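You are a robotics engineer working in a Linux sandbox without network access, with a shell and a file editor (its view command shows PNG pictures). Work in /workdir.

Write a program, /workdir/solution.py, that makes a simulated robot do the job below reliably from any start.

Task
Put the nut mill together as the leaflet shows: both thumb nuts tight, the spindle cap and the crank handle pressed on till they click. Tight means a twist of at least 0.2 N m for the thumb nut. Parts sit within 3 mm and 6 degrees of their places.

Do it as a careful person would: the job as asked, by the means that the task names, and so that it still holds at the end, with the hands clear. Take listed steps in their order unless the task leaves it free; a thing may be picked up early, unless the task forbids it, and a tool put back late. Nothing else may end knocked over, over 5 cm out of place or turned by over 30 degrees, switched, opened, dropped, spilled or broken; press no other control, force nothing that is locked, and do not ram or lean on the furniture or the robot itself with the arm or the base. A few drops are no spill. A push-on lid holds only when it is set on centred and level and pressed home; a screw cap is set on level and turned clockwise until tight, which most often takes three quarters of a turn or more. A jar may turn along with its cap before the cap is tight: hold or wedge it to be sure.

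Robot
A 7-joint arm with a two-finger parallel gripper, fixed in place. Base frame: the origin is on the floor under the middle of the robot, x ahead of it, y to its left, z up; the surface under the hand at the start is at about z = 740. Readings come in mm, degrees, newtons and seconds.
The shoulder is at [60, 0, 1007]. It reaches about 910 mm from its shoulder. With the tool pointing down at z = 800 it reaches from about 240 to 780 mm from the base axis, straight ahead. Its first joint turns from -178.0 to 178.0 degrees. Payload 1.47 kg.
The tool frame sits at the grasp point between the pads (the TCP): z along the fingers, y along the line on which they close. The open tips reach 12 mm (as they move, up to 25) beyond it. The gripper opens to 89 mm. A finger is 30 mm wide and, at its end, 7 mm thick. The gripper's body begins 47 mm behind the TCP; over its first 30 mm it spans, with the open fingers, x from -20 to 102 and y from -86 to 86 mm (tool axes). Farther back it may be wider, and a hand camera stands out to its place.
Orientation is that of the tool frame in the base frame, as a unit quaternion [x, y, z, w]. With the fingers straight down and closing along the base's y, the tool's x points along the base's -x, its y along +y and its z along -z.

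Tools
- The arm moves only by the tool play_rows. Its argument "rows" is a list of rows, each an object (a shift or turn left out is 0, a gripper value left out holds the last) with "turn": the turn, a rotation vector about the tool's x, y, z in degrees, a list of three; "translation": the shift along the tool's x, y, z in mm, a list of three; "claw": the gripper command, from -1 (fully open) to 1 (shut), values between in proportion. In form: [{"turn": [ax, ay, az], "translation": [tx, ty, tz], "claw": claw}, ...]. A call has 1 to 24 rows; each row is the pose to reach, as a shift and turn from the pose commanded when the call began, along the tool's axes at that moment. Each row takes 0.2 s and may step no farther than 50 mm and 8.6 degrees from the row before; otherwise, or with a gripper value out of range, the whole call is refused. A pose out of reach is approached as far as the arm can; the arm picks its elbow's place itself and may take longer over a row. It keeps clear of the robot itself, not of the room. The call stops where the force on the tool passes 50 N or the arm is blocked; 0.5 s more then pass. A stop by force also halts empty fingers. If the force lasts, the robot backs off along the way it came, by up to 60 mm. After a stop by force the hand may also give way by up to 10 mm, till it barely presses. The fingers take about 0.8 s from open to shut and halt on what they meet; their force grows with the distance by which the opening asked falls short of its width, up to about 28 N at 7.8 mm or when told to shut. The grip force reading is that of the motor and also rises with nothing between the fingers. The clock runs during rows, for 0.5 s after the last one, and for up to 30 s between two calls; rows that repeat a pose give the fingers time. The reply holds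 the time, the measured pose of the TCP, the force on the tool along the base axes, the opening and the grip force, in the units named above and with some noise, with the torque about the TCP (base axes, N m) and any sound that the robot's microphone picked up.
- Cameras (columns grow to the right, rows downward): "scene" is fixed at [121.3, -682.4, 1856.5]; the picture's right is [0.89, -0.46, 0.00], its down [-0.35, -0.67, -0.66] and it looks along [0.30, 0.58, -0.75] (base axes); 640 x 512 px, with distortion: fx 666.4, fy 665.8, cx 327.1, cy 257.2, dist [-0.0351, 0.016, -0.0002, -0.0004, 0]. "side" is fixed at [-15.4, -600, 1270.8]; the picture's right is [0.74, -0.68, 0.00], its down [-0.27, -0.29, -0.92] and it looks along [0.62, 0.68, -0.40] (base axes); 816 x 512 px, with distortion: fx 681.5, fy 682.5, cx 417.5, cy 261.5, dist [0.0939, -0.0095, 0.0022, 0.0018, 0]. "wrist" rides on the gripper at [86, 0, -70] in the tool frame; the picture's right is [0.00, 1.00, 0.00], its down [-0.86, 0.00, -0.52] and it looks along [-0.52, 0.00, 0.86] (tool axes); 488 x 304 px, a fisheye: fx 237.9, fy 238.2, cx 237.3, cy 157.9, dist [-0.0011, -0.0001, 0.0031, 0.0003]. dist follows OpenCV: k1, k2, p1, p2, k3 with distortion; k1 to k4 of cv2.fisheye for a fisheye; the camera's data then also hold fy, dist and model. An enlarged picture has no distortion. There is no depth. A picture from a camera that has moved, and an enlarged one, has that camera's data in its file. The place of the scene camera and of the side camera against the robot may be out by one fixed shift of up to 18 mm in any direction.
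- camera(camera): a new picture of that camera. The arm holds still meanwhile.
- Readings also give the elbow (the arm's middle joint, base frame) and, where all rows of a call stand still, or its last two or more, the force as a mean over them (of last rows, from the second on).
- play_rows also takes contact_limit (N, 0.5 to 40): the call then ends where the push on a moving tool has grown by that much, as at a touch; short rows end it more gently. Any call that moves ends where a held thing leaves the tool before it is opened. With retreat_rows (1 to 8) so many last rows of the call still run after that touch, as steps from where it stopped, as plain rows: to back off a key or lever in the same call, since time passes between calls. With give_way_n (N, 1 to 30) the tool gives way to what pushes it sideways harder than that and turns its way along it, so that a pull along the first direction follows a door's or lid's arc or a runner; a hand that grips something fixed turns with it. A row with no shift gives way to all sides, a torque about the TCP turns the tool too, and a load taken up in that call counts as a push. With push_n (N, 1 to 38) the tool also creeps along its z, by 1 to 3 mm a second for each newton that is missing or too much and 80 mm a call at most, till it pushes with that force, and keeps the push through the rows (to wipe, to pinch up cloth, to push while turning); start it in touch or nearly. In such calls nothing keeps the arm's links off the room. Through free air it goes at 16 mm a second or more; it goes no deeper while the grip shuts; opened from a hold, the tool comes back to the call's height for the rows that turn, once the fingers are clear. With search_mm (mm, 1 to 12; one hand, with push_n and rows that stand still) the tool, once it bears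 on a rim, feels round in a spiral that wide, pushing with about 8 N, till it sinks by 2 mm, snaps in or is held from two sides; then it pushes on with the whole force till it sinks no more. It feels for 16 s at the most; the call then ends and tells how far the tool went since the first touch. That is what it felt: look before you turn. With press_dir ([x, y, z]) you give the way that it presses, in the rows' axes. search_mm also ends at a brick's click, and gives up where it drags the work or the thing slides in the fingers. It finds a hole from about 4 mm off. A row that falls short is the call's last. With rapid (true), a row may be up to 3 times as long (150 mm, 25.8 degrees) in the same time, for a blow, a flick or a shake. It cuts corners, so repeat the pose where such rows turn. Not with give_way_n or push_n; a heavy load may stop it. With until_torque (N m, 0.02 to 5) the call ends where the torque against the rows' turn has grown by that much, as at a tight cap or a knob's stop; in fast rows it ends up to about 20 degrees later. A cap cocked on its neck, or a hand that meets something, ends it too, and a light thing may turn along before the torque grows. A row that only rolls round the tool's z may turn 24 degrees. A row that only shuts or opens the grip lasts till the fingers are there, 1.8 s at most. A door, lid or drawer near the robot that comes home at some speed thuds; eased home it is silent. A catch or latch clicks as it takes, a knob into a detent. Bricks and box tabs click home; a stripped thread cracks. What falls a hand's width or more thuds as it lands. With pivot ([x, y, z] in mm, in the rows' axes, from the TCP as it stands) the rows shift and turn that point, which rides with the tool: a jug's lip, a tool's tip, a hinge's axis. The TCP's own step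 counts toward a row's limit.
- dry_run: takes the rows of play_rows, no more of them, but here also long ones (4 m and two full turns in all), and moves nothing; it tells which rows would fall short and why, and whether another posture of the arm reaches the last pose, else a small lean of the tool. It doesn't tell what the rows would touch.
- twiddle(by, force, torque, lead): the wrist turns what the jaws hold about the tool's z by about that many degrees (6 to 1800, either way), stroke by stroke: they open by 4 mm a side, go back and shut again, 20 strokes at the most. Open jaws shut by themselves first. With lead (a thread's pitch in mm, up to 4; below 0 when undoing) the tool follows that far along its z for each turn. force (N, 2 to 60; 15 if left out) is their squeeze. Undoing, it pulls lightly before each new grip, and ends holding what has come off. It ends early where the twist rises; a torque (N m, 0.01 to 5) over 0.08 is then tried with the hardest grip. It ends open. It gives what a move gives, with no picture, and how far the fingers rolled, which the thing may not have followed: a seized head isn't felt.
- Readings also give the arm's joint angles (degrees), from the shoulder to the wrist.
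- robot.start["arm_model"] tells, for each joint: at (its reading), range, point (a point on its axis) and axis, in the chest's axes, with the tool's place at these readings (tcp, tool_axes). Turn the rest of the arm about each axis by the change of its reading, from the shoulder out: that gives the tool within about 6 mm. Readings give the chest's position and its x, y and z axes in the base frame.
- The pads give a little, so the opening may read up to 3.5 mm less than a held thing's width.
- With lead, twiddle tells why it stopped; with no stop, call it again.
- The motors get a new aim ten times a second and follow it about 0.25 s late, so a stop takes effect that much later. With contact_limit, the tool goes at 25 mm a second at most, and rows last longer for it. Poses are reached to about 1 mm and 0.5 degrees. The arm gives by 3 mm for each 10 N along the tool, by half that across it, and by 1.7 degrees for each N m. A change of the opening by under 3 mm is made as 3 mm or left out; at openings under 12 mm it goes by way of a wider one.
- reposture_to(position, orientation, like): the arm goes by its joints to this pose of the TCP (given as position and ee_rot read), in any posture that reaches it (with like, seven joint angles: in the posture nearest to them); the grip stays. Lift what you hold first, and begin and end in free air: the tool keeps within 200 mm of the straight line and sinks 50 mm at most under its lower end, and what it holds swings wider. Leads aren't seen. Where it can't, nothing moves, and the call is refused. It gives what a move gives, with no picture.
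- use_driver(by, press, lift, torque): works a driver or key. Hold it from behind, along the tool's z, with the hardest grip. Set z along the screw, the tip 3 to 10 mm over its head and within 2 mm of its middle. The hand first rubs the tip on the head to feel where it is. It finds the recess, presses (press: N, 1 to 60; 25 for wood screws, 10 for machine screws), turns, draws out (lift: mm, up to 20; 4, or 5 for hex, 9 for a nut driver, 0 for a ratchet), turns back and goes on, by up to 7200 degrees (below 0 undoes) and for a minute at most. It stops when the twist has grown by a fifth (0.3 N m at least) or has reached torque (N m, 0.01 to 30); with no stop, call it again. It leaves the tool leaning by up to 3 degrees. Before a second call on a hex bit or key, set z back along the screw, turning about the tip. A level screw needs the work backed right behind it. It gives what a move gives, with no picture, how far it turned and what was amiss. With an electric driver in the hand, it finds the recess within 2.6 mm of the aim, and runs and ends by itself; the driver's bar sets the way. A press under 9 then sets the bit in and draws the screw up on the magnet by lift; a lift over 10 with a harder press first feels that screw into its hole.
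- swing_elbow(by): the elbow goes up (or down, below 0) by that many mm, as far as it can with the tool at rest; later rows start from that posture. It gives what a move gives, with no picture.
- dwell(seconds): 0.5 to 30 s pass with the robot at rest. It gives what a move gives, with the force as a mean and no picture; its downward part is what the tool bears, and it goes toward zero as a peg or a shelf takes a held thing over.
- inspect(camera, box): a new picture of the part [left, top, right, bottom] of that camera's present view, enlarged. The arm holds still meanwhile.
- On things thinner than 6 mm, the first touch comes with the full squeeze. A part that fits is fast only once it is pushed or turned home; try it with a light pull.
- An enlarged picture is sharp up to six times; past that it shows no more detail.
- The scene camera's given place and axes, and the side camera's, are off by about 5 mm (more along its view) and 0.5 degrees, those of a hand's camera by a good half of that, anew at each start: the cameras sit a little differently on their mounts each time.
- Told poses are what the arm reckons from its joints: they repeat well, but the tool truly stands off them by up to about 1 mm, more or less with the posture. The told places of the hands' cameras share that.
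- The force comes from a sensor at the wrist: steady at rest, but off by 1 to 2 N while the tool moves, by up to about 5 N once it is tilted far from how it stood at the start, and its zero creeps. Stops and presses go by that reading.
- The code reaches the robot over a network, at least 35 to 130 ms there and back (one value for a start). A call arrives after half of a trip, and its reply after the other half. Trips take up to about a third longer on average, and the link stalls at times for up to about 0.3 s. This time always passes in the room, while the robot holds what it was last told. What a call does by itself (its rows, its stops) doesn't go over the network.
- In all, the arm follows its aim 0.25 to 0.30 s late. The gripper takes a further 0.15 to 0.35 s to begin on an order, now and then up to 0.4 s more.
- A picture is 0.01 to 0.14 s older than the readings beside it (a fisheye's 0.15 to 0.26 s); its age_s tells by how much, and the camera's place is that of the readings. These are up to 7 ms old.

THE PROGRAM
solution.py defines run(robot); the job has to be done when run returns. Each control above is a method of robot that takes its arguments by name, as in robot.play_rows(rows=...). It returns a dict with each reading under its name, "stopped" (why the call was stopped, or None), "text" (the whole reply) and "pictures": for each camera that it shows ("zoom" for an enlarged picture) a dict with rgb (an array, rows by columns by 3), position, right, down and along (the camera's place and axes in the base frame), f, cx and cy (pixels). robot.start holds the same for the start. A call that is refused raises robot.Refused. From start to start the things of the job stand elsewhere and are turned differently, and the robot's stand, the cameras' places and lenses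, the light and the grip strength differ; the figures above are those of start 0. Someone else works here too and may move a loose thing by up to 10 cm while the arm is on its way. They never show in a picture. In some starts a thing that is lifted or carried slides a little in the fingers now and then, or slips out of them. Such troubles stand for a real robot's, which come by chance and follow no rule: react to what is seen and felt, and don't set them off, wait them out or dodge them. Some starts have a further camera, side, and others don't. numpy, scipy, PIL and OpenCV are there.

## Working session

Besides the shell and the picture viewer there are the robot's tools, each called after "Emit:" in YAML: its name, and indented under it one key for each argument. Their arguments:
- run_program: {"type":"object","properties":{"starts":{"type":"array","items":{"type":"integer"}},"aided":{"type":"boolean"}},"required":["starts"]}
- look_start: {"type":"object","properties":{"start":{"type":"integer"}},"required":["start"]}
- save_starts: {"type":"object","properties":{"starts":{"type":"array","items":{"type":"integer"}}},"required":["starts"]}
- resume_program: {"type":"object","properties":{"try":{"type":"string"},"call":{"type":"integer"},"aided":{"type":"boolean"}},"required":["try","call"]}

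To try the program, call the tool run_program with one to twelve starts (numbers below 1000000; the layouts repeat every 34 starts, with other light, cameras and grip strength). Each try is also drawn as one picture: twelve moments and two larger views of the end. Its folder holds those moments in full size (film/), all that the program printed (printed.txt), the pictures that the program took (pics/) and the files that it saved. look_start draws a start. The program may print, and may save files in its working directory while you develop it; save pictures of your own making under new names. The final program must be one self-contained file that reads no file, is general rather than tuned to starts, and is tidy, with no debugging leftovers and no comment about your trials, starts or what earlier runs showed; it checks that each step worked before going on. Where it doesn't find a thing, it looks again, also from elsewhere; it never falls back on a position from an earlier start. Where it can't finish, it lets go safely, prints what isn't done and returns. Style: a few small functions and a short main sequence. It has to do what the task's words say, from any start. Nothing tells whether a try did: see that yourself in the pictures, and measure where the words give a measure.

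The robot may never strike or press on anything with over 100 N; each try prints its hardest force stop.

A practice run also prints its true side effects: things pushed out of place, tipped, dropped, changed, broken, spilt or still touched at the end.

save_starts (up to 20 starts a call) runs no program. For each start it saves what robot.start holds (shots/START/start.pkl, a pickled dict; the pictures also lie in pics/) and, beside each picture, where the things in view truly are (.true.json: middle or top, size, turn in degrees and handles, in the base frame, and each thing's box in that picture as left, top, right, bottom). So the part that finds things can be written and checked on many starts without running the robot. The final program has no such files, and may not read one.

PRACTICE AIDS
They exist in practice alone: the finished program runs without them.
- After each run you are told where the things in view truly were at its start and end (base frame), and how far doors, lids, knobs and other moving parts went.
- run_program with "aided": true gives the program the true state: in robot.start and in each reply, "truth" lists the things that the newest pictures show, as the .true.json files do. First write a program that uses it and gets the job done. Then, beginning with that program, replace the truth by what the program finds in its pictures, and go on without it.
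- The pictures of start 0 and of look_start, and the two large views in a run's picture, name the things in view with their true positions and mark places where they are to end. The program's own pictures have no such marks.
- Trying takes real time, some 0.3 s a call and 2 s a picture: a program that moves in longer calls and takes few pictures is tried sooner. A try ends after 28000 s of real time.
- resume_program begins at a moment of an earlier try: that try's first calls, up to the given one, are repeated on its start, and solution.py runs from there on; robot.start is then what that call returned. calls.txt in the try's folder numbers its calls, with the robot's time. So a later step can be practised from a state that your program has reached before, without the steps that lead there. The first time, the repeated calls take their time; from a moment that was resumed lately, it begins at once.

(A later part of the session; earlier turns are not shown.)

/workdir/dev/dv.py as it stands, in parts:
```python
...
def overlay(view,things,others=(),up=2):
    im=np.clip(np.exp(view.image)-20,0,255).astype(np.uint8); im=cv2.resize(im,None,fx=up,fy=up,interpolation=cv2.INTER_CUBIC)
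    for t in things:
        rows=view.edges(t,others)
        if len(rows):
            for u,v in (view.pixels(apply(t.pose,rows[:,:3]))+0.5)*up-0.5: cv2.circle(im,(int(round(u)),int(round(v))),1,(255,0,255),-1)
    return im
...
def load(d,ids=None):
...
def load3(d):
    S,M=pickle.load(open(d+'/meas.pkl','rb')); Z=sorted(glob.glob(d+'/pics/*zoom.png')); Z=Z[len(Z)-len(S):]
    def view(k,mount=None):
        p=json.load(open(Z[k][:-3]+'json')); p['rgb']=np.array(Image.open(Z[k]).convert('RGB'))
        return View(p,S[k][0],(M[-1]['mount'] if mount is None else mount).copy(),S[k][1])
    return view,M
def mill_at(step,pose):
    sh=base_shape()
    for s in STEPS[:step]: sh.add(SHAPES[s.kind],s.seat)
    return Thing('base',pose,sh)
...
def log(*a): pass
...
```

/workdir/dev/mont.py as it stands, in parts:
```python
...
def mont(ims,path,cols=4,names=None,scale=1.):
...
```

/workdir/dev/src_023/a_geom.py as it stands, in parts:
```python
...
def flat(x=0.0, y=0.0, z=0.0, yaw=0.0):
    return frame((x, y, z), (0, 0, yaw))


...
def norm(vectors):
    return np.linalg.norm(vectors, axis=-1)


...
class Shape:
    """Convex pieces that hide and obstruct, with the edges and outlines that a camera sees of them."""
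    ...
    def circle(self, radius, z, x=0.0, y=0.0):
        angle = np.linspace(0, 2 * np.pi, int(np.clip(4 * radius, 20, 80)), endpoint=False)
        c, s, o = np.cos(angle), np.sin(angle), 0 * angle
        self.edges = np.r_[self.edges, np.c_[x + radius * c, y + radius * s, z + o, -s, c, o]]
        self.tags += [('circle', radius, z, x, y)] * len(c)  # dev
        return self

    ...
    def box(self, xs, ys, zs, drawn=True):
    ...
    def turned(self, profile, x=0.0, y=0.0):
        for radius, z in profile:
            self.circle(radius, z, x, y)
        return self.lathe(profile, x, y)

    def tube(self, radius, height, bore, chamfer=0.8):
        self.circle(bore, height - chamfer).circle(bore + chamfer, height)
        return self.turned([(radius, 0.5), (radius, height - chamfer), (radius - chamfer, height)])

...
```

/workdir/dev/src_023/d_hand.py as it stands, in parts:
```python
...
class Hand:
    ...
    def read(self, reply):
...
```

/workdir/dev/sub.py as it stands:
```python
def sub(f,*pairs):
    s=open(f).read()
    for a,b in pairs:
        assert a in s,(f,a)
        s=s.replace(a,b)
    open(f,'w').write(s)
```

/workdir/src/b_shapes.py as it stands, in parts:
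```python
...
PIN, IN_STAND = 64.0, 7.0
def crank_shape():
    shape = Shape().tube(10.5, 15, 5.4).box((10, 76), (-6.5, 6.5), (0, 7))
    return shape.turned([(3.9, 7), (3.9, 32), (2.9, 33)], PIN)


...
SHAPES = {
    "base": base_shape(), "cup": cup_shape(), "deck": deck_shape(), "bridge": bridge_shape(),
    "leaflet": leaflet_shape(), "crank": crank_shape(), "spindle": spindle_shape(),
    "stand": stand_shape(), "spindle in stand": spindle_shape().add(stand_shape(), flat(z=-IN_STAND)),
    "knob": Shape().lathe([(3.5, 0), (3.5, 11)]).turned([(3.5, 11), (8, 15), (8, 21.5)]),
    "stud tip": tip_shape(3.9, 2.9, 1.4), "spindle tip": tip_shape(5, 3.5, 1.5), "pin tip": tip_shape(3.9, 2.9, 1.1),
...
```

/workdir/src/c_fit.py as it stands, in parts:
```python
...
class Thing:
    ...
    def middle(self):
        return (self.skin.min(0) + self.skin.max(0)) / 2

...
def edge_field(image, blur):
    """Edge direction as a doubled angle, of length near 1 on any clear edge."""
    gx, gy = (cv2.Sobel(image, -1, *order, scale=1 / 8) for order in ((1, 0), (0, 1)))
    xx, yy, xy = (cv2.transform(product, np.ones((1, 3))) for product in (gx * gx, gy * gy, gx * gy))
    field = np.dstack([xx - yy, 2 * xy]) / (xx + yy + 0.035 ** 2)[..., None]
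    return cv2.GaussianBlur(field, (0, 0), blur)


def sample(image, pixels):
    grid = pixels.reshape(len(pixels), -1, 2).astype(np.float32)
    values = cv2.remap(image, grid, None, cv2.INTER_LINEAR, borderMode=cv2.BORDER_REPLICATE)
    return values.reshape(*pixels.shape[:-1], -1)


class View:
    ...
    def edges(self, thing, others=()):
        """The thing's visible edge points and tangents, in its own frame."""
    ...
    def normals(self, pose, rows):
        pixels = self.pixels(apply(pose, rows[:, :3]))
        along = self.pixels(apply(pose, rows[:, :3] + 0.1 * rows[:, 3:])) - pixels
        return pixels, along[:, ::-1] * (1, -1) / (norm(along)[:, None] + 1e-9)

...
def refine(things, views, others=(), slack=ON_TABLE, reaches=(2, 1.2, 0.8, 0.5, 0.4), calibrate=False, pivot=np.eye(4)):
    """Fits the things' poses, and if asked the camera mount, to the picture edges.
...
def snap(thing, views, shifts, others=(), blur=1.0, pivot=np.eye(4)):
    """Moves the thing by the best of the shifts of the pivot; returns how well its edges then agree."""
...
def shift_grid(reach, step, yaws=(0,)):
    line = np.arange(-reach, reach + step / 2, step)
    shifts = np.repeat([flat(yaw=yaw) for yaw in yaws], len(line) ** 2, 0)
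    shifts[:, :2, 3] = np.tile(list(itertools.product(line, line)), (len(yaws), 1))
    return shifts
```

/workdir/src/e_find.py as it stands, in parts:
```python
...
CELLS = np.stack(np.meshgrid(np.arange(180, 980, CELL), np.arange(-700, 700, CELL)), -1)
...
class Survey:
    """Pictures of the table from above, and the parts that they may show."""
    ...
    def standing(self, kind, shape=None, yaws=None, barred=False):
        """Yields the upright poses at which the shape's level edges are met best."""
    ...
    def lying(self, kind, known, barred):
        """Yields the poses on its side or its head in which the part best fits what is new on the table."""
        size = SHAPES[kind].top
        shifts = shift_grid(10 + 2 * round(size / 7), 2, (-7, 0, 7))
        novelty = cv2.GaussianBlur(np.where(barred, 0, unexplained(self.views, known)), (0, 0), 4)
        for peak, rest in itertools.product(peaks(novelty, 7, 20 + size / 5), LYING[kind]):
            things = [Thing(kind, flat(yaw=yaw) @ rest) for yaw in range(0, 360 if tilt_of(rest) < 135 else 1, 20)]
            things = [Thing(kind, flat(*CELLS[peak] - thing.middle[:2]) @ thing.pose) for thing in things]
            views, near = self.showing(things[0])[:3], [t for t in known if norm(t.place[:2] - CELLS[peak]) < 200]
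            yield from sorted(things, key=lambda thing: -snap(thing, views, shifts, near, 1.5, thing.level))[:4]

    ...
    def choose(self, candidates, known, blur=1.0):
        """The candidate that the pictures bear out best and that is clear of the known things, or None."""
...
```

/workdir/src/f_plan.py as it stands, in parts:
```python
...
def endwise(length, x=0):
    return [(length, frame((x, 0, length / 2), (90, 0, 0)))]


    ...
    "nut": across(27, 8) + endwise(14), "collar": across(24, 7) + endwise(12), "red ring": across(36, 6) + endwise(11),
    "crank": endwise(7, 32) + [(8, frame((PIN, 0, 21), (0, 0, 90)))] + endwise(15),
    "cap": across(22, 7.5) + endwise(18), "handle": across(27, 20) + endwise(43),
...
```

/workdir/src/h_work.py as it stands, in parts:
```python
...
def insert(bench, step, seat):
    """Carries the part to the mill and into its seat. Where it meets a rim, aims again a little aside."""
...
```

```bash
cd /workdir; sed -n '/^\[103\]/,/^\[111\]/p' runs/024_start69/log.txt | cut -c1-220; sed -n '/^\[349\]/,$p' runs/024_start72/log.txt | cut -c1-220;  sed -n '/^\[130\]/,$p' runs/024_start78/log.txt | cut -c1-220; sed -n '/^\[102\]/,/^\[128\]/p' runs/024_start77/log.txt | cut -c1-220; ls runs/024_start69/o*crank* runs/024_start77/o*crank*; cat dev/mont.py
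```

```text
[103] FOUND crank 90.00 [ 488.99 -117.54  750.5 ] TRUE [-231.3   22.    -4. ] tilt 90 yaw -17.0
[103] UNTWIST [35.5, -26.9, -34.5, 130.0, -21.5, 67.6, 45.0]
[105] regrip crank 3.22 [-13.35 515.92 766.99 -76.65  -2.  ] [-13.05 537.97 766.99 -16.95  -2.  ]
[107]    see crank 0.39 0.60 d [ 1.48  0.31 -0.05] turn [-0.03 -0.53  0.  ] err [0.3 6.9 1.5] t90
[109]    see crank 0.36 0.53 d [-4.24 -2.1   0.15] turn [-0.14 -2.66 -0.  ] err [ 0.9 10.8  1.5] t90
[110] MISHAP the crank has moved TRUE [-231.3   22.    -4. ] tilt 90 yaw -17.0
[114]    see cap 0.80 0.92 d [1.31 0.38 1.89] turn [-0.  0. -0.] err [-0.3 -1.4  0. ] t0
[116]    see cap 0.75 0.90 d [-0.23  0.06 -0.33] turn [ 0.  0. -0.] err [-0.1 -1.   0. ] t0
[119]       feel False left [-0.33 -0.24  0.03] f [ 0.09 -0.21 -0.35] 34.60
[120]    see cap 0.75 0.98 d [0.08 0.08 0.12] turn [ 0. -0. -0.] err [-0.3 -1.1  0. ] t0
[121]    grasped 22.10 [ 0.09 -0.2  -0.34]
[125]    see cap 0.80 1.00 d [-0.46 -0.32  0.28] turn [ 0.04 -0.01 -0.02] err [ 1.8 -1.4 -1.2] t90
[125]    see cap 0.80 0.93 d [ 3.26 -0.32 -2.29] turn [ 0.02  0.   -0.02] err [-0.4  2.5 -1.2] t90
[127]    see cap 0.80 0.98 d [-0.63  0.01  0.42] turn [0.02 0.01 0.  ] err [ 1.9 -2.8 -1.2] t90
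[127]    see cap 0.80 0.99 d [ 0.37 -0.   -0.28] turn [ 0.02  0.   -0.  ] err [ 1.3 -1.7 -1.2] t90
[129]       feel False left [-0.26 -0.01  0.16] f [-0.03 -0.43 -0.31] 22.10
[131]       feel True left [-0.16  0.19  6.86] f [-0.07 -0.09 -0.11] 22.10
[133]       feel True left [-0.26  0.29  6.86] f [-0.09 -0.09 -0.02] 22.10
[136] LAY cap [592.   -44.11 751.  ] 90.00 TRUE [-134.6 -103.5    0. ] tilt 180 yaw -141.0
[149] find cap | 0.82 0.00 [580. -27.] up | 0.62 0.09 [739. 410.] 71 | 0.61 0.13 [738. 411.] 78 | 0.61 0.11 [741. 404.] -127
[153] find cap | 0.86 0.00 [580. -28.] -90 | 0.59 0.00 [583. -23.] 168 | 0.58 0.00 [584. -23.] 167 | 0.51 0.00 [584. -20.] 167
[154] FOUND cap 180.00 [579.5 -27.5 748.7] TRUE [-134.6 -103.5    0. ] tilt 180 yaw -141.0
[156]    see cap 0.84 0.95 d [0.42 0.36 0.04] turn [ 0.  0. -0.] err [ 1.9  0.1 -0.3] t180
[158]    see cap 0.79 0.95 d [-0.23 -0.97 -0.02] turn [-0.  0.  0.] err [ 1.7  1.1 -0.3] t180
[161]       feel False left [ 0.54 -0.11 -0.13] f [-0.42 -0.44 -0.08] 34.00
[162]    see cap 0.77 0.99 d [0.23 0.17 0.02] turn [-0.  0. -0.] err [ 1.9  0.9 -0.3] t180
[163]    grasped 22.10 [-0.39 -0.4  -0.09]
[166]    see cap 0.62 0.94 d [ 0.01 -0.2  -0.08] turn [ 0.03 -0.    0.01] err [-0.7  0.6  0.4] t168
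[166]    see cap 0.62 0.94 d [ 0.01 -0.2  -0.09] turn [ 0.03 -0.    0.01] err [-0.7  0.6  0.4] t168
[168]    see cap 0.65 0.97 d [-0.   -0.02 -0.  ] turn [0.02 0.   0.  ] err [-0.6  1.   0.8] t168
[168]    see cap 0.65 0.97 d [ 0.   -0.02 -0.01] turn [0.02 0.   0.  ] err [-0.6  1.   0.8] t168
[170]       feel False left [-1.17  0.31  0.34] f [-0.3  -0.36 -0.12] 22.10
[172]       feel True left [-0.37 -0.09  2.14] f [-0.28 -0.45  0.21] 22.10
[174]       feel True left [-0.37 -0.09  2.14] f [-0.24 -0.53  0.42] 22.10
[177] LAY cap [568.   192.   750.07] 168.00 TRUE [  79.3 -160.4    0. ] tilt 180 yaw -21.0
[190] find cap | 0.82 0.00 [567. 193.] up | 0.54 0.00 [ 506. -189.] 80 | 0.53 0.00 [ 507. -188.] 71 | 0.52 0.00 [ 507. -185.] 175
[194] find cap | 0.86 0.00 [566. 194.] -90 | 0.50 0.00 [565. 200.] -13 | 0.47 0.00 [570. 194.] 173 | 0.41 0.00 [569. 194.] -165
[195] FOUND cap 180.00 [566.5 193.5 748.7] TRUE [  79.3 -160.4    0. ] tilt 180 yaw -21.0
[195] regrip cap 11.08 [ 17.82 600.89 770.76 -77.82 -35.  ] [ 16.82 603.72 762.13 103.18  55.  ]
[197]    see cap 0.00 0.00 d [0. 0. 0.] turn [0. 0. 0.] err [ 0.5  0.5 -0.3] t180
[199]    see cap 0.68 0.97 d [ 1.94  0.25 -1.36] turn [ 0. -0. -0.] err [ 1.5 -1.7 -0.3] t180
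[202]       feel False left [-0.83 -0.38 -0.16] f [-0.14 -0.21 -0.24] 34.00
[203]    see cap 0.52 0.88 d [-1.35  0.59  0.94] turn [-0.  0.  0.] err [ 0.1 -0.5 -0.3] t180
[204]    grasped 22.10 [-0.15 -0.24 -0.28]
[208]    see cap 0.66 0.93 d [0.03 0.17 0.06] turn [-0.07  0.05  0.  ] err [ 1.1 -1.2  0.7] t90
[208]    see cap 0.31 0.41 d [-0.98  0.09 -1.39] turn [-0. -0.  0.] err [ 1.9 -2.8  0.7] t90
[210]    see cap 0.64 0.92 d [0.02 0.18 0.03] turn [-0.06  0.05  0.  ] err [ 1.4 -1.2  0.3] t90
[210]    see cap 0.33 0.46 d [-0.93  0.18 -1.31] turn [-0.  0.  0.] err [ 2.3 -2.6  0.3] t90
[212]       feel False left [-0.61 -0.94  0.06] f [-0.18 -0.39 -0.14] 22.10
[214]       feel True left [ 0.09 -0.74  4.26] f [-0.34 -0.39  0.18] 22.10
[216]       feel True left [ 0.19 -0.84  4.26] f [-0.41 -0.66  0.12] 22.10
[231] find cap | 0.68 0.00 [572. 192.] up | 0.60 0.00 [573. 191.] 120 | 0.52 0.00 [ 506. -185.] 175 | 0.52 0.00 [572. 192.] -60
[235] find cap | 0.63 0.00 [573. 191.] 120 | 0.57 0.00 [572. 192.] up | 0.38 0.00 [571. 194.] -57 | 0.38 0.00 [575. 196.] -151
[236] MOVED cap 90.00 [573. 191. 751.] TRUE [  76.8 -164.8   -4. ] tilt 90 yaw 103.0
[236] UNTWIST [-56.6, -31.8, 74.8, 115.4, 28.8, 62.0, 10.5]
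[238] regrip cap 4.76 [ 18.31 604.17 769.41 101.69   5.  ] [ 18.69 590.55 769.41 -78.69   5.  ]
[240]    see cap 0.81 0.93 d [ 0.74 -1.13  0.07] turn [-0.65 -0.    0.  ] err [ 0.6 -1.  -0. ] t90
[242]    see cap 0.80 0.94 d [ 0.25 -0.04  0.02] turn [ 0.02 -0.   -0.  ] err [ 0.4 -0.8 -0. ] t90
[245]       feel False left [-0.11 -0.25  0.19] f [-0.17 -0.41  0.02] 34.00
[246]    see cap 0.85 0.99 d [ 0.4  -0.26  0.03] turn [-0.06  0.    0.  ] err [-0.  -0.6 -0. ] t90
[247]    grasped 22.10 [-0.03 -0.44  0.03]
[251]    see cap 0.43 0.53 d [-0.11 -0.22 -0.01] turn [-0. -0. -0.] err [ 0.4  1.4 -0.4] t90
[251]    see cap 0.43 0.53 d [-0.12 -0.22 -0.01] turn [ 0. -0. -0.] err [ 0.4  1.4 -0.4] t90
[253]    see cap 0.37 0.53 d [-0.01 -0.02 -0.  ] turn [ 0. -0. -0.] err [-0.3  1.6 -0.4] t90
[253]    see cap 0.37 0.53 d [-0.02 -0.02 -0.  ] turn [ 0. -0. -0.] err [-0.3  1.6 -0.4] t90
[255]       feel False left [ 0.1   0.04 -0.1 ] f [-0.03 -0.41  0.03] 22.10
[257]       feel False left [0.   0.34 1.2 ] f [-0.68 -0.79  2.46] 22.10
[272] find cap | 0.67 0.00 [559. 188.] up | 0.56 0.00 [558. 189.] -58 | 0.46 0.00 [ 507. -185.] -178 | 0.45 0.00 [562. 189.] -158
[276] find cap | 0.59 0.00 [558. 188.] -60 | 0.53 0.00 [558. 188.] up | 0.44 0.00 [562. 189.] -155 | 0.38 0.00 [562. 188.] 170
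[277] MOVED cap 90.00 [557.99 188.   751.  ] TRUE [  75.1 -150.6   -3. ] tilt 90 yaw -78.0
[277] regrip cap 13.10 [ 17.08 592.33 768.28 102.92  55.  ] [ 15.81 561.88 763.46 -75.81 -35.  ]
[279]    see cap 0.71 0.82 d [ 0.74 -2.34  1.05] turn [ 0.22 -0.   -0.  ] err [-2.7  1.9 -0. ] t90
[281]    see cap 0.75 0.89 d [-0.17  0.38 -0.25] turn [-0.06 -0.   -0.  ] err [-2.2  1.8 -0. ] t90
[284]       feel False left [ 0.25 -0.32  0.02] f [-0.33 -0.5  -0.01] 34.00
[285]    see cap 0.74 0.93 d [-0.17  0.21 -0.25] turn [ 0.14 -0.   -0.  ] err [-1.9  1.7 -0. ] t90
[286]    grasped 22.10 [-0.34 -0.47  0.  ]
[290]    see cap 0.46 0.84 d [-0.02  0.07 -0.04] turn [0.06 0.01 0.01] err [-0.6  0.3 -0.5] t1
[290]    see cap 0.15 0.36 d [ 7.68  0.06 10.97] turn [-0.06  0.    0.01] err [ -0.6   0.3 -14. ] t1
[292]    see cap 0.46 0.84 d [ 0.01 -0.15 -0.  ] turn [ 0.03  0.02 -0.02] err [-0.8  0.8 -0.3] t1
[292]    see cap 0.06 0.44 d [ 7.88  0.   11.25] turn [ 0.06 -0.02 -0.  ] err [ -0.9   0.8 -14.1] t1
[294]       feel False left [-0.05 -0.26 -0.04] f [-0.02 -0.36 -0.16] 22.10
[296]       feel True left [0.45 0.04 7.16] f [-0.06 -0.33  0.22] 22.10
[298]       feel True left [ 0.45 -0.06  7.16] f [-0.05 -0.48  0.16] 22.10
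[301] MOVED cap 0.00 [532.  168.  749.3] TRUE [  67.  -120.6    0. ] tilt 0 yaw 81.0
[302] STOOD cap [  67.02 -118.14   -0.  ] TRUE [  67.  -120.6    0. ] tilt 0 yaw 81.0
[302] DONE
[349] MOVED hopper 72.00 [ 380.06 -155.47  778.44] TRUE [ 212. -155.  -26.] tilt 72 yaw 101.0
[349] UNTWIST [20.9, -41.5, -28.8, 138.1, -20.1, 79.4, 45.4]
[351] regrip hopper 3.75 [-23.45 420.97 785.51 -31.55 -17.  ] [-21.55 411.4  788.32  51.55  55.  ]
[353]    see hopper 0.83 0.83 d [ 0.16  0.47 -0.05] turn [-0.51  0.    0.17] err [ 4.9 -3.8  6.4] t72
[355]    see hopper 0.82 0.58 d [-0.08 -0.48  0.02] turn [ 0.37  0.   -0.12] err [ 5.2 -3.5  6.4] t72
[358]       feel False left [-0.04  0.14 -0.21] f [0.38 0.16 0.32] 88.10
[359]    see hopper 0.76 0.73 d [ 0.37 -1.68 -0.11] turn [ 3.29  0.   -1.07] err [ 5.7 -3.4  6.4] t72
[360]    grasped 74.50 [0.37 0.18 0.38]
[361]       > ['stopped in row 8: the held thing left the tool; the commanded pose is now the measured one'] [ 0.5  0.2 -0.1] 24.00
[362] MISHAP the part has slipped out of the fingers TRUE [ 168. -145.  -24.] tilt 72 yaw 66.0
[364] DONE
[130] STOOD handle [140.47 -59.2   -0.  ] 
[132]    see hopper 0.93 0.97 d [ 0.87 -0.69 -0.86] turn [-0. -0. -0.] err [-0.3  1.3 -0. ] t0
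[134]    see hopper 0.62 0.42 d [ 0.54 -0.05 -0.53] turn [-0.  0. -0.] err [-0.3  2.1 -0. ] t0
[137]       feel False left [-0.36  0.71 -0.03] f [-1.51  0.37 -1.07] 88.30
[138]    see hopper 0.35 0.47 d [-0.15  0.2   0.14] turn [-0. -0.  0.] err [-0.1  1.9 -0. ] t0
[139] MISHAP the hopper has moved TRUE [237.1 150.9   0. ] tilt 0 yaw -6.0
[141] DONE
[102] FOUND crank 90.00 [451.82 174.13 750.5 ] TRUE [   3. -150.   -4.] tilt 90 yaw 150.0
[102] UNTWIST [39.1, -23.3, -4.1, 131.5, -5.9, 66.5, 37.4]
[104] regrip crank 12.92 [ 25.78 493.22 768.35 -54.78  54.89] [ 21.66 445.7  773.88 128.34 -35.  ]
[106]    see crank 0.42 0.67 d [0.39 1.74 0.72] turn [-0.01 -0.22 -0.  ] err [ 8.6 -3.8  1.5] t90
[108]    see crank 0.43 0.69 d [-0.61  0.17 -0.85] turn [ 0.04  0.75 -0.  ] err [ 8.  -3.4  1.5] t90
[111]       feel False left [0.42 0.3  0.05] f [ 0.4  -0.29  0.04] 20.10
[112]    see crank 0.52 0.78 d [-0.05 -0.35 -0.1 ] turn [-0.   -0.01 -0.  ] err [ 8.1 -3.1  1.5] t90
[113]    grasped 8.00 [ 0.43 -0.29  0.07]
[117]    see crank 0.57 0.63 d [-0.14 -0.42 -0.01] turn [-0.01  0.11 -0.1 ] err [-0.2 -0.3  0.6] t0
[117]    see crank 0.34 0.49 d [ 0.56 -0.07  1.46] turn [-0.01 -0.11 -0.34] err [ 0.3 -0.2 -1. ] t0
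[119]    see crank 0.58 0.74 d [-0.73  0.22 -0.26] turn [ 0.07  0.11 -0.38] err [ 0.8 -0.2  0.5] t0
[119]    see crank 0.55 0.65 d [-0.93  0.2  -0.43] turn [-0.03  0.21 -0.48] err [ 0.9 -0.3  0.7] t0
[121]       feel False left [-0.04 -0.01  0.15] f [ 0.35 -0.32 -0.66] 8.00
[123]       feel True left [ 0.36 -0.11  1.65] f [ 0.45 -0.31  0.15] 8.00
[125]       feel True left [ 0.36 -0.11  1.75] f [ 0.29 -0.29  0.26] 8.00
[128] MOVED crank 0.00 [448.  180.  756.5] TRUE [ -58.3 -111.6    0. ] tilt 0 yaw -31.0
runs/024_start69/o063_crank.png
runs/024_start69/o065_crank.png
runs/024_start69/o069_crank.png
runs/024_start69/o074_crank.png
runs/024_start69/o076_crank.png
runs/024_start69/o107_crank.png
runs/024_start69/o109_crank.png
runs/024_start77/o063_crank.png
runs/024_start77/o065_crank.png
runs/024_start77/o069_crank.png
runs/024_start77/o073_crank.png
runs/024_start77/o075_crank.png
runs/024_start77/o106_crank.png
runs/024_start77/o108_crank.png
runs/024_start77/o112_crank.png
runs/024_start77/o117_crank.png
runs/024_start77/o119_crank.png
from PIL import Image, ImageDraw
import numpy as np
def mont(ims,path,cols=4,names=None,scale=1.):
    ims=[Image.fromarray(i) if isinstance(i,np.ndarray) else (Image.open(i).convert('RGB') if isinstance(i,str) else i) for i in ims]
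    if scale!=1: ims=[i.resize((int(i.width*scale),int(i.height*scale)),Image.LANCZOS) for i in ims]
    w=max(i.width for i in ims); h=max(i.height for i in ims)
    im=Image.new('RGB',(w*min(cols,len(ims)),h*((len(ims)+cols-1)//cols))); d=ImageDraw.Draw(im)
    for k,i in enumerate(ims):
        im.paste(i,(k%cols*w,k//cols*h))
        if names: d.text((k%cols*w+3,k//cols*h+3),str(names[k]),fill=(255,0,255))
    im.save(path)
```

```bash
cd /workdir; python3 - <<'E'
import sys; sys.path.insert(0,'dev')
from mont import *
F=['runs/024_start69/o107_crank.png','runs/024_start69/o109_crank.png','runs/024_start69/o076_crank.png','runs/024_start77/o106_crank.png','runs/024_start77/o108_crank.png','runs/024_start77/o112_crank.png']
print([Image.open(f).size for f in F])
mont(F,'/tmp/m.png',3,F,1.0)
E
```

```text
[(488, 488), (488, 488), (488, 488), (488, 488), (488, 488), (488, 488)]
```

View /tmp/m.png

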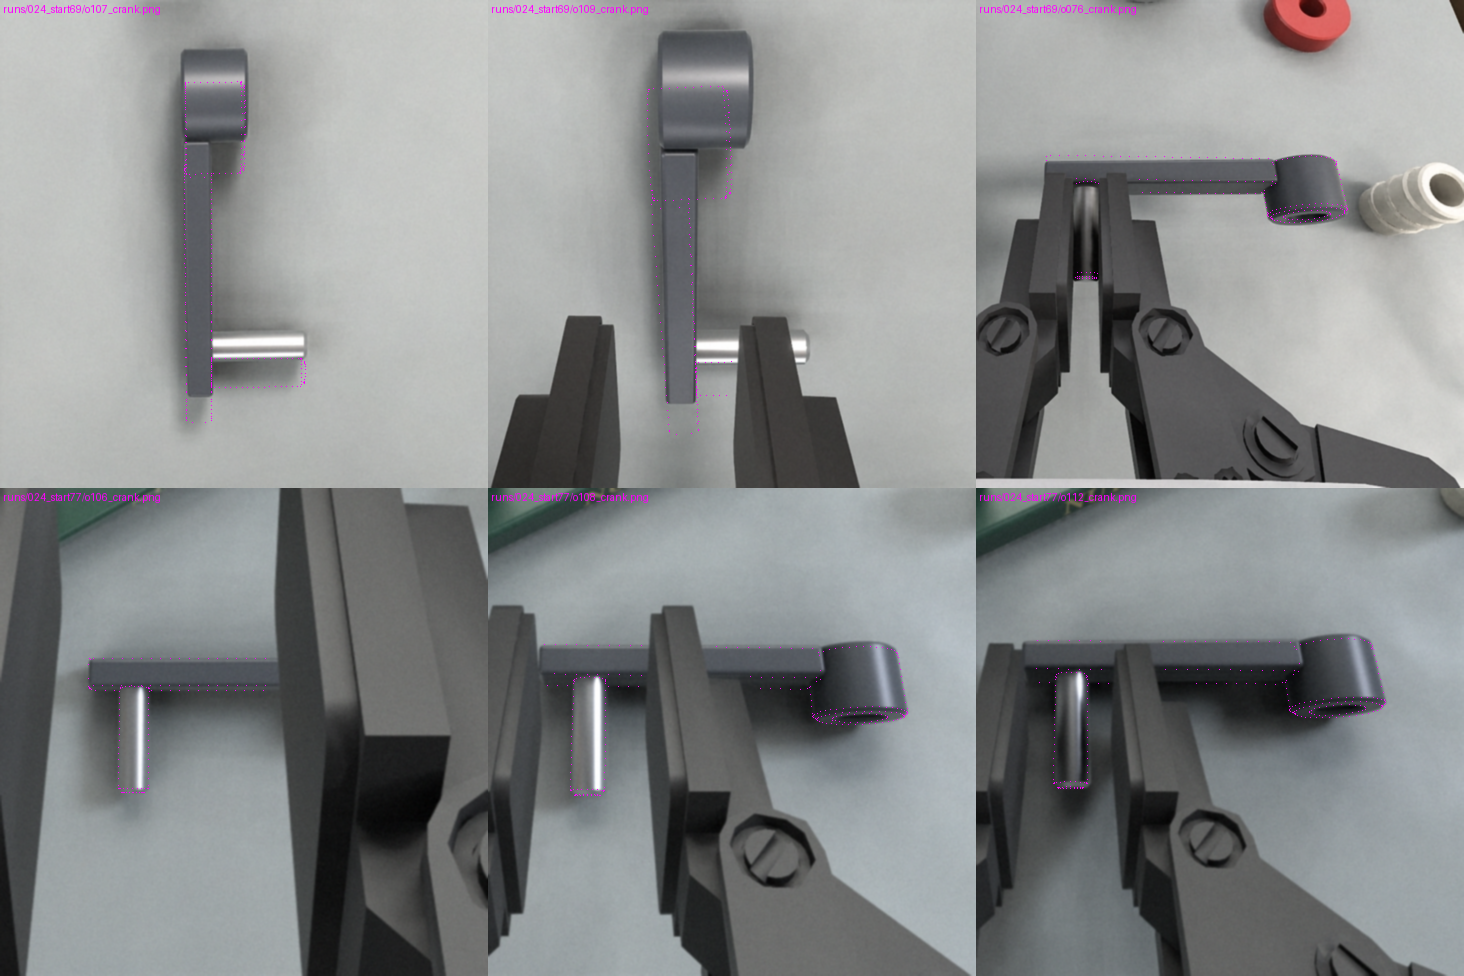

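```bash
cd /workdir; cat > dev/t_x.py <<'E'
from dv import *
import collections
for d,calls in (('runs/024_start77',(106,108,112)),('runs/024_start69',(107,109))):
    view,M=load3(d); D=collections.defaultdict(list)
    for m in M:
        if m['call'] in calls:
            v=view(m['shot']); t=Thing('crank',m['after'])
            if '69' in d:
                snap(t,[v],shift_grid(14,1,range(-3,4)),[],1,t.level); refine([t],[v],pivot=t.level); print(t.middle, snap(t,[v],np.eye(4)[None],[],0.7))
            rows=v.edges(t); tags=v.tags; px,n=v.normals(t.pose,rows)
            f=sample(edge_field(v.image,2),px); s=f[:,0]*(n[:,0]**2-n[:,1]**2)+f[:,1]*2*n[:,0]*n[:,1]
            for tag,x in zip(tags,s): D[tag].append(x)
    for k,l in D.items(): print(k,len(l),'%.2f'%np.mean(l))
E
python3 dev/t_x.py
```

```text
('line', (10.0, -6.5, 0.0), (76.0, -6.5, 0.0)) 59 0.63
('line', (10.0, -6.5, 7.0), (76.0, -6.5, 7.0)) 55 0.52
('line', (10.0, 6.5, 7.0), (76.0, 6.5, 7.0)) 42 0.31
('line', (76.0, -6.5, 0.0), (76.0, -6.5, 7.0)) 2 0.61
('line', (76.0, -6.5, 0.0), (76.0, 6.5, 0.0)) 2 -0.42
('line', (76.0, -6.5, 7.0), (76.0, 6.5, 7.0)) 5 0.49
('circle', 3.9, 7, 64.0, 0.0) 39 0.23
('circle', 3.9, 32, 64.0, 0.0) 39 -0.02
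('circle', 2.9, 33, 64.0, 0.0) 60 0.24
('cone', 64.0, 0.0, 3.9, 7, 3.9, 32) 96 0.59
('circle', 6.2, 15, 0.0, 0.0) 48 0.54
('circle', 10.5, 0.5, 0.0, 0.0) 34 -0.02
('circle', 10.5, 14.2, 0.0, 0.0) 53 0.33
('circle', 9.7, 15, 0.0, 0.0) 76 0.49
('line', (10.0, -6.5, 0.0), (10.0, -6.5, 7.0)) 4 0.07
('line', (10.0, -6.5, 7.0), (10.0, 6.5, 7.0)) 8 0.05
('cone', 0.0, 0.0, 10.5, 0.5, 10.5, 14.2) 28 0.65
[ 488.65 -118.35  750.5 ] 0.419743612423405
[ 500.55 -120.25  750.5 ] 0.35782035735273665
('circle', 6.2, 15, 0.0, 0.0) 36 0.30
('circle', 10.5, 0.5, 0.0, 0.0) 63 0.21
('circle', 10.5, 14.2, 0.0, 0.0) 49 0.16
('circle', 9.7, 15, 0.0, 0.0) 62 0.30
('line', (10.0, -6.5, 0.0), (10.0, -6.5, 7.0)) 4 -0.05
('line', (10.0, -6.5, 0.0), (10.0, 6.5, 0.0)) 6 0.28
('line', (10.0, -6.5, 0.0), (76.0, -6.5, 0.0)) 42 0.21
('line', (10.0, -6.5, 7.0), (10.0, 6.5, 7.0)) 3 0.33
('line', (10.0, -6.5, 7.0), (76.0, -6.5, 7.0)) 52 0.35
('line', (10.0, 6.5, 0.0), (76.0, 6.5, 0.0)) 26 0.38
('line', (10.0, 6.5, 7.0), (76.0, 6.5, 7.0)) 45 0.44
('line', (76.0, -6.5, 0.0), (76.0, -6.5, 7.0)) 4 -0.02
('line', (76.0, -6.5, 0.0), (76.0, 6.5, 0.0)) 6 0.07
('line', (76.0, -6.5, 7.0), (76.0, 6.5, 7.0)) 10 0.26
('circle', 3.9, 7, 64.0, 0.0) 32 0.35
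('circle', 3.9, 32, 64.0, 0.0) 12 0.17
('circle', 2.9, 33, 64.0, 0.0) 14 0.12
('cone', 0.0, 0.0, 10.5, 0.5, 10.5, 14.2) 36 0.09
('cone', 64.0, 0.0, 3.9, 7, 3.9, 32) 55 0.26
```

```bash
cd /workdir; cat > dev/t_x.py <<'E'
from dv import *
import collections
d='runs/024_start69'
view,M=load3(d); ims=[]
for m in M:
    if m['call'] in (107,109):
        v=view(m['shot']); t=Thing('crank',m['after']); print([x for x in m['truth'] if 'crank' in x['name']])
        t.pose=flat(0,-126-t.middle[1])@t.pose
        print(snap(t,[v],shift_grid(2,.5,np.arange(-3,4,.5)),[],0.7,t.level),t.middle); ims.append(overlay(v,[t],up=1.4))
        refine([t],[v],slack=(3,3,3,5,5,5),pivot=t.level); print(t.middle, snap(t,[v],np.eye(4)[None],[],0.7),t.pose); ims.append(overlay(v,[t],up=1.4))
mont(ims,'/tmp/m.png',2)
E
python3 dev/t_x.py
```

```text
[{'name': 'mill crank', 'centre': [488.0, -126.0, 749.0], 'size': [86.0, 21.0, 33.0], 'yaw': 91.0, 'tilt': 90, 'foot_top_z': [736.0, 761.0]}]
0.4033926954543836 [ 488.37 -126.58  750.5 ]
[ 488.33 -126.87  752.23] 0.4086423161977063 [[  -0.01    0.02   -1.    505.21]
 [   1.     -0.09   -0.01 -159.68]
 [  -0.09   -1.     -0.02  753.84]
 [   0.      0.      0.      1.  ]]
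[{'name': 'mill crank', 'centre': [488.0, -126.0, 749.0], 'size': [86.0, 21.0, 33.0], 'yaw': 91.0, 'tilt': 90, 'foot_top_z': [736.0, 761.0]}]
0.38727450471619157 [ 487.88 -127.99  750.5 ]
[ 488.21 -128.78  752.92] 0.4314962841821953 [[  -0.01    0.03   -1.    505.07]
 [   1.     -0.07   -0.01 -161.58]
 [  -0.07   -1.     -0.03  753.75]
 [   0.      0.      0.      1.  ]]
```

View /tmp/m.png

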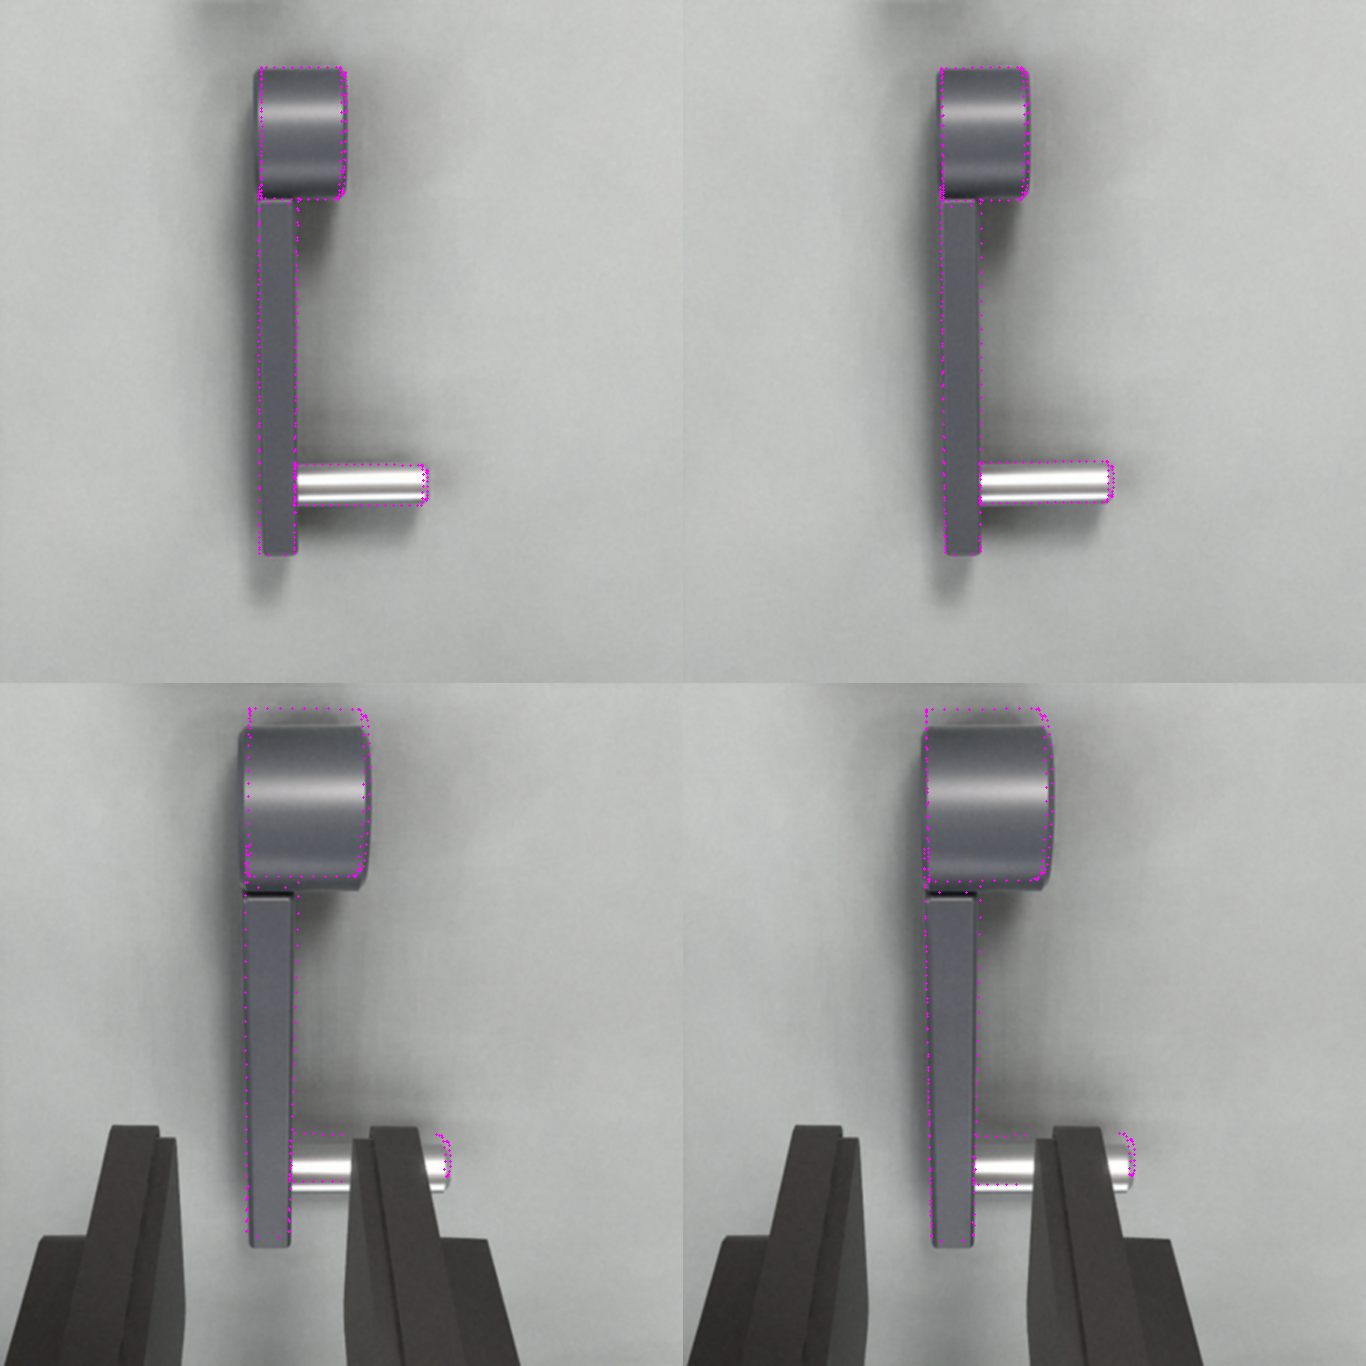

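```bash
cd /workdir; cat > dev/t_x.py <<'E'
from dv import *
from scipy.optimize import minimize
import copy
def shape(p):
    h0,h1,a0,a1,w,end,ptop,x0=p
    s=Shape().circle(5.4,h1-.8).circle(6.2,h1).turned([(10.5,h0),(10.5,h1-.8),(9.7,h1)]).box((x0,end),(-w,w),(a0,a1))
    return s.turned([(3.9,a1),(3.9,ptop-1),(2.9,ptop)],PIN)
D=[]
for d,calls in (('runs/024_start77',(63,65,69,106,108,112)),('runs/024_start69',(63,65,69,107,109)),('runs/023_start39',None)):
    view,M=load3(d)
    for m in M:
        if m['kind']=='crank' and not m['load'] and (calls is None or m['call'] in calls):
            v=view(m['shot']); t=Thing('crank',m['after'])
            if '69' in d and m['call']>100: t.pose=flat(0,-126.3-t.middle[1])@t.pose
            D.append((v,t,m['call']))
def ev(p,show=False,it=1):
    s=shape(p); out=[]
    for v,t,c in D:
        u=Thing('crank',t.pose,s); refine([u],[v],pivot=u.level,reaches=(1,.7,.5)); out.append(snap(u,[v],np.eye(4)[None],[],0.5))
    if show: print(np.array(p),np.array(out),np.mean(out))
    return np.mean(out)
print([(c,t.lying) for v,t,c in D])
p=np.array([.5,15,0,7,6.5,76,33,10.]); best=ev(p,True)
for st in (.5,.5,.25):
    for k in range(7):
        for sg in (1,-1):
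            while True:
                q=p.copy(); q[k]+=sg*st; e=ev(q)
                if e>best+.0005: best,p=e,q
                else: break
    ev(p,True)
E
time python3 dev/t_x.py
```

```text
[(63, np.False_), (65, np.False_), (69, np.False_), (106, np.True_), (108, np.True_), (112, np.True_), (63, np.False_), (65, np.False_), (69, np.False_), (107, np.True_), (109, np.True_), (533, np.False_), (535, np.False_), (539, np.False_)]
[ 0.5 15.   0.   7.   6.5 76.  33.  10. ] [0.59 0.63 0.57 0.44 0.45 0.55 0.63 0.62 0.58 0.43 0.3  0.66 0.68 0.63] 0.5539053212391571
[-0.5 15.5  0.   6.5  7.  75.5 33.  10. ] [0.59 0.69 0.63 0.48 0.57 0.63 0.63 0.69 0.66 0.56 0.26 0.67 0.75 0.7 ] 0.6083205973819049
[-0.5 15.5  0.   6.5  7.  75.5 33.  10. ] [0.59 0.69 0.63 0.48 0.57 0.63 0.63 0.69 0.66 0.56 0.26 0.67 0.75 0.7 ] 0.6083205855922044
[-0.25 15.5   0.    6.5   6.75 75.5  33.   10.  ] [0.61 0.7  0.63 0.48 0.57 0.63 0.63 0.69 0.67 0.54 0.27 0.67 0.75 0.71] 0.6100133883234616
real	0m19.728s
user	0m14.378s
sys	0m0.161s
```

```bash
cd /workdir; python3 - <<'E'
s=open('dev/t_x.py').read()
s=s[:s.index("p=np.array([.5,15")]+"""
for p in ([.5,15.5,0,6.5,7,75.5,33,10],[0,15.5,0,6.5,7,75.5,33,10],[.5,16,.5,7,7,75.5,33,10],[.5,16,0.3,6.8,7,75.5,33,10]): ev(p,True)
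"""
open('dev/t_x.py','w').write(s)
E
python3 dev/t_x.py
```

```text
[(63, np.False_), (65, np.False_), (69, np.False_), (106, np.True_), (108, np.True_), (112, np.True_), (63, np.False_), (65, np.False_), (69, np.False_), (107, np.True_), (109, np.True_), (533, np.False_), (535, np.False_), (539, np.False_)]
[ 0.5 15.5  0.   6.5  7.  75.5 33.  10. ] [0.6  0.69 0.61 0.48 0.54 0.62 0.64 0.68 0.65 0.49 0.25 0.66 0.75 0.71] 0.5978878782713842
[ 0.  15.5  0.   6.5  7.  75.5 33.  10. ] [0.6  0.69 0.63 0.48 0.57 0.62 0.63 0.69 0.64 0.53 0.27 0.67 0.75 0.71] 0.6059545650837099
[ 0.5 16.   0.5  7.   7.  75.5 33.  10. ] [0.6  0.69 0.62 0.46 0.4  0.45 0.63 0.66 0.6  0.51 0.3  0.67 0.75 0.73] 0.5756736776730778
[ 0.5 16.   0.3  6.8  7.  75.5 33.  10. ] [0.59 0.7  0.63 0.47 0.42 0.46 0.63 0.67 0.62 0.52 0.26 0.67 0.75 0.73] 0.5800258614466476
```

```bash
cd /workdir; python3 - <<'E'
import sys; sys.path.insert(0,'dev')
from sub import sub
sub('src/b_shapes.py',("tube(10.5, 15, 5.4).box((10, 76), (-6.5, 6.5), (0, 7))","tube(10.5, 15.5, 5.4).box((10, 75.5), (-7, 7), (0, 6.5))"),("turned([(3.9, 7), (3.9, 32), (2.9, 33)], PIN)","turned([(3.9, 6.5), (3.9, 32), (2.9, 33)], PIN)"))
sub('src/e_find.py',("size = SHAPES[kind].top\n","size = norm(SHAPES[kind].skin).max()\n"))
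sub('src/f_plan.py',("endwise(7, 32) +","endwise(6.5, 32) +"),("+ endwise(15),","+ endwise(15.5),"))
E
cat > dev/t_x.py <<'E'
from dv import *
import collections
R=collections.defaultdict(list)
for d in sorted(glob.glob('runs/023_start*')):
    S,M=pickle.load(open(d+'/meas.pkl','rb'))
    L=open(d+'/log.txt').read().split('\n')
    for i,l in enumerate(L):
        if 'grasped' in l:
            s=[x for x in L[max(0,i-9):i] if ' see ' in x][-3:]
            k=s[-1].split(' see ')[1].split(' 0.')[0]
            R[k].append([float(x.split(' see '+k+' ')[1].split()[0]) if ' see '+k+' ' in x else 1 for x in s])
for k,v in R.items():
    v=np.array([x for x in v if len(x)==3]); print(k,len(v),np.sort(v,0)[:3].T.tolist())
E
python3 dev/t_x.py
cat > dev/t_y.py <<'E'
from dv import *
import dv
dv.log=print
for d in sys.argv[1:]:
    view,M=load3(d); F=pickle.load(open(d+'/finds.pkl','rb'))
    for n,kind,known,step,c,found in F:
        if kind!='crank': continue
        known=[mill_at(step,p) if k=='base' else Thing(k,p) for k,p in known]
        S=Survey([view(k) for k in range(n-10,n-2)]); barred=np.zeros(CELLS.shape[:2],bool)
        C=list(S.standing(kind))+list(S.lying(kind,known,barred)); f=S.choose(C,known); f=Survey([view(k) for k in (n-2,n-1)]).choose(C,known,.5); print(f.middle)
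E
time python3 dev/t_y.py runs/024_start69 runs/024_start77 runs/023_start39
```

```text
cup 12 [[0.66, 0.68, 0.68], [0.64, 0.67, 0.68], [0.62, 0.68, 0.69]]
deck 16 [[0.75, 0.75, 0.75], [0.6, 0.63, 0.66], [0.61, 0.62, 0.63]]
burr ring 12 [[0.5, 0.57, 0.58], [0.55, 0.57, 0.61], [0.62, 0.62, 0.64]]
spindle 12 [[0.39, 0.43, 0.46], [0.49, 0.5, 0.5], [0.48, 0.5, 0.5]]
auger 12 [[0.65, 0.67, 0.69], [0.59, 0.6, 0.65], [0.5, 0.53, 0.56]]
sleeve 24 [[0.66, 0.74, 0.74], [0.75, 0.76, 0.8], [0.72, 0.78, 0.79]]
hopper 12 [[0.9, 0.9, 0.9], [0.87, 0.88, 0.88], [0.8, 0.82, 0.84]]
bridge 13 [[0.78, 0.79, 0.79], [0.76, 0.77, 0.78], [0.68, 0.74, 0.75]]
nut 25 [[0.81, 0.81, 0.81], [0.75, 0.76, 0.78], [0.71, 0.74, 0.74]]
collar 11 [[0.83, 0.84, 0.86], [0.79, 0.8, 0.82], [0.72, 0.72, 0.74]]
red ring 14 [[0.87, 0.88, 0.88], [0.84, 0.84, 0.84], [0.79, 0.79, 0.79]]
crank 11 [[0.55, 0.58, 0.59], [0.56, 0.62, 0.63], [0.61, 0.63, 0.63]]
cap 10 [[0.62, 0.71, 0.74], [0.67, 0.7, 0.72], [0.56, 0.63, 0.67]]
handle 11 [[0.7, 0.71, 0.72], [0.74, 0.76, 0.77], [0.65, 0.66, 0.68]]
find crank | 0.44 0.00 [ 489. -125.] 180 | 0.41 0.00 [ 490. -118.] 180 | 0.34 0.00 [ 500. -125.] up | 0.32 0.00 [ 632. -547.] -158
find crank | 0.49 0.00 [ 488. -125.] -179 | 0.42 0.00 [ 490. -119.] 179 | 0.33 0.00 [ 498. -126.] -179 | 0.32 0.00 [ 496. -134.] 179
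[ 488.4  -125.34  750.27]
find crank | 0.49 0.00 [451. 172.] 151 | 0.49 0.00 [451. 172.] 151 | 0.47 0.00 [451. 173.] 151 | 0.47 0.00 [451. 173.] 151
find crank | 0.44 0.00 [451. 173.] 151 | 0.44 0.00 [451. 173.] 151 | 0.44 0.00 [451. 173.] 151 | 0.44 0.00 [451. 173.] 151
[450.82 173.2  750.27]
find crank | 0.53 0.00 [565. 398.] -173 | 0.45 0.00 [565. 398.] -173 | 0.44 0.02 [676. 376.] -178 | 0.43 0.00 [670. 378.] -7
find crank | 0.32 0.00 [583. 394.] 1 | 0.23 0.00 [703. 398.] 1 | 0.22 0.00 [684. 408.] 166 | 0.21 0.00 [675. 375.] -176
[583.38 394.25 750.27]
find crank | 0.48 0.00 [475. 295.] 87 | 0.47 0.00 [ 507. -132.] 178 | 0.46 0.00 [470. 290.] 66 | 0.44 0.00 [475. 297.] 94
find crank | 0.45 0.00 [ 508. -132.] 178 | 0.38 0.00 [ 519. -130.] 177 | 0.26 0.00 [ 517. -140.] 161 | 0.19 0.00 [ 533. -134.] 11
[ 507.91 -131.82  750.27]
find crank | 0.42 0.04 [520. 371.] 4 | 0.40 0.04 [467. 366.] 11 | 0.37 0.00 [ 521. -128.] up | 0.33 0.00 [520. 370.] -9
find None | 0.29 0.00 [ 519. -128.] upTraceback (most recent call last):
  File "/workdir/dev/t_y.py", line 10, in <module>
    C=list(S.standing(kind))+list(S.lying(kind,known,barred)); f=S.choose(C,known); f=Survey([view(k) for k in (n-2,n-1)]).choose(C,known,.5); print(f.middle)
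                                                                                                                                                     ^^^^^^^^
AttributeError: 'NoneType' object has no attribute 'middle'

real	7m46.273s
user	6m0.934s
sys	0m16.108s
```

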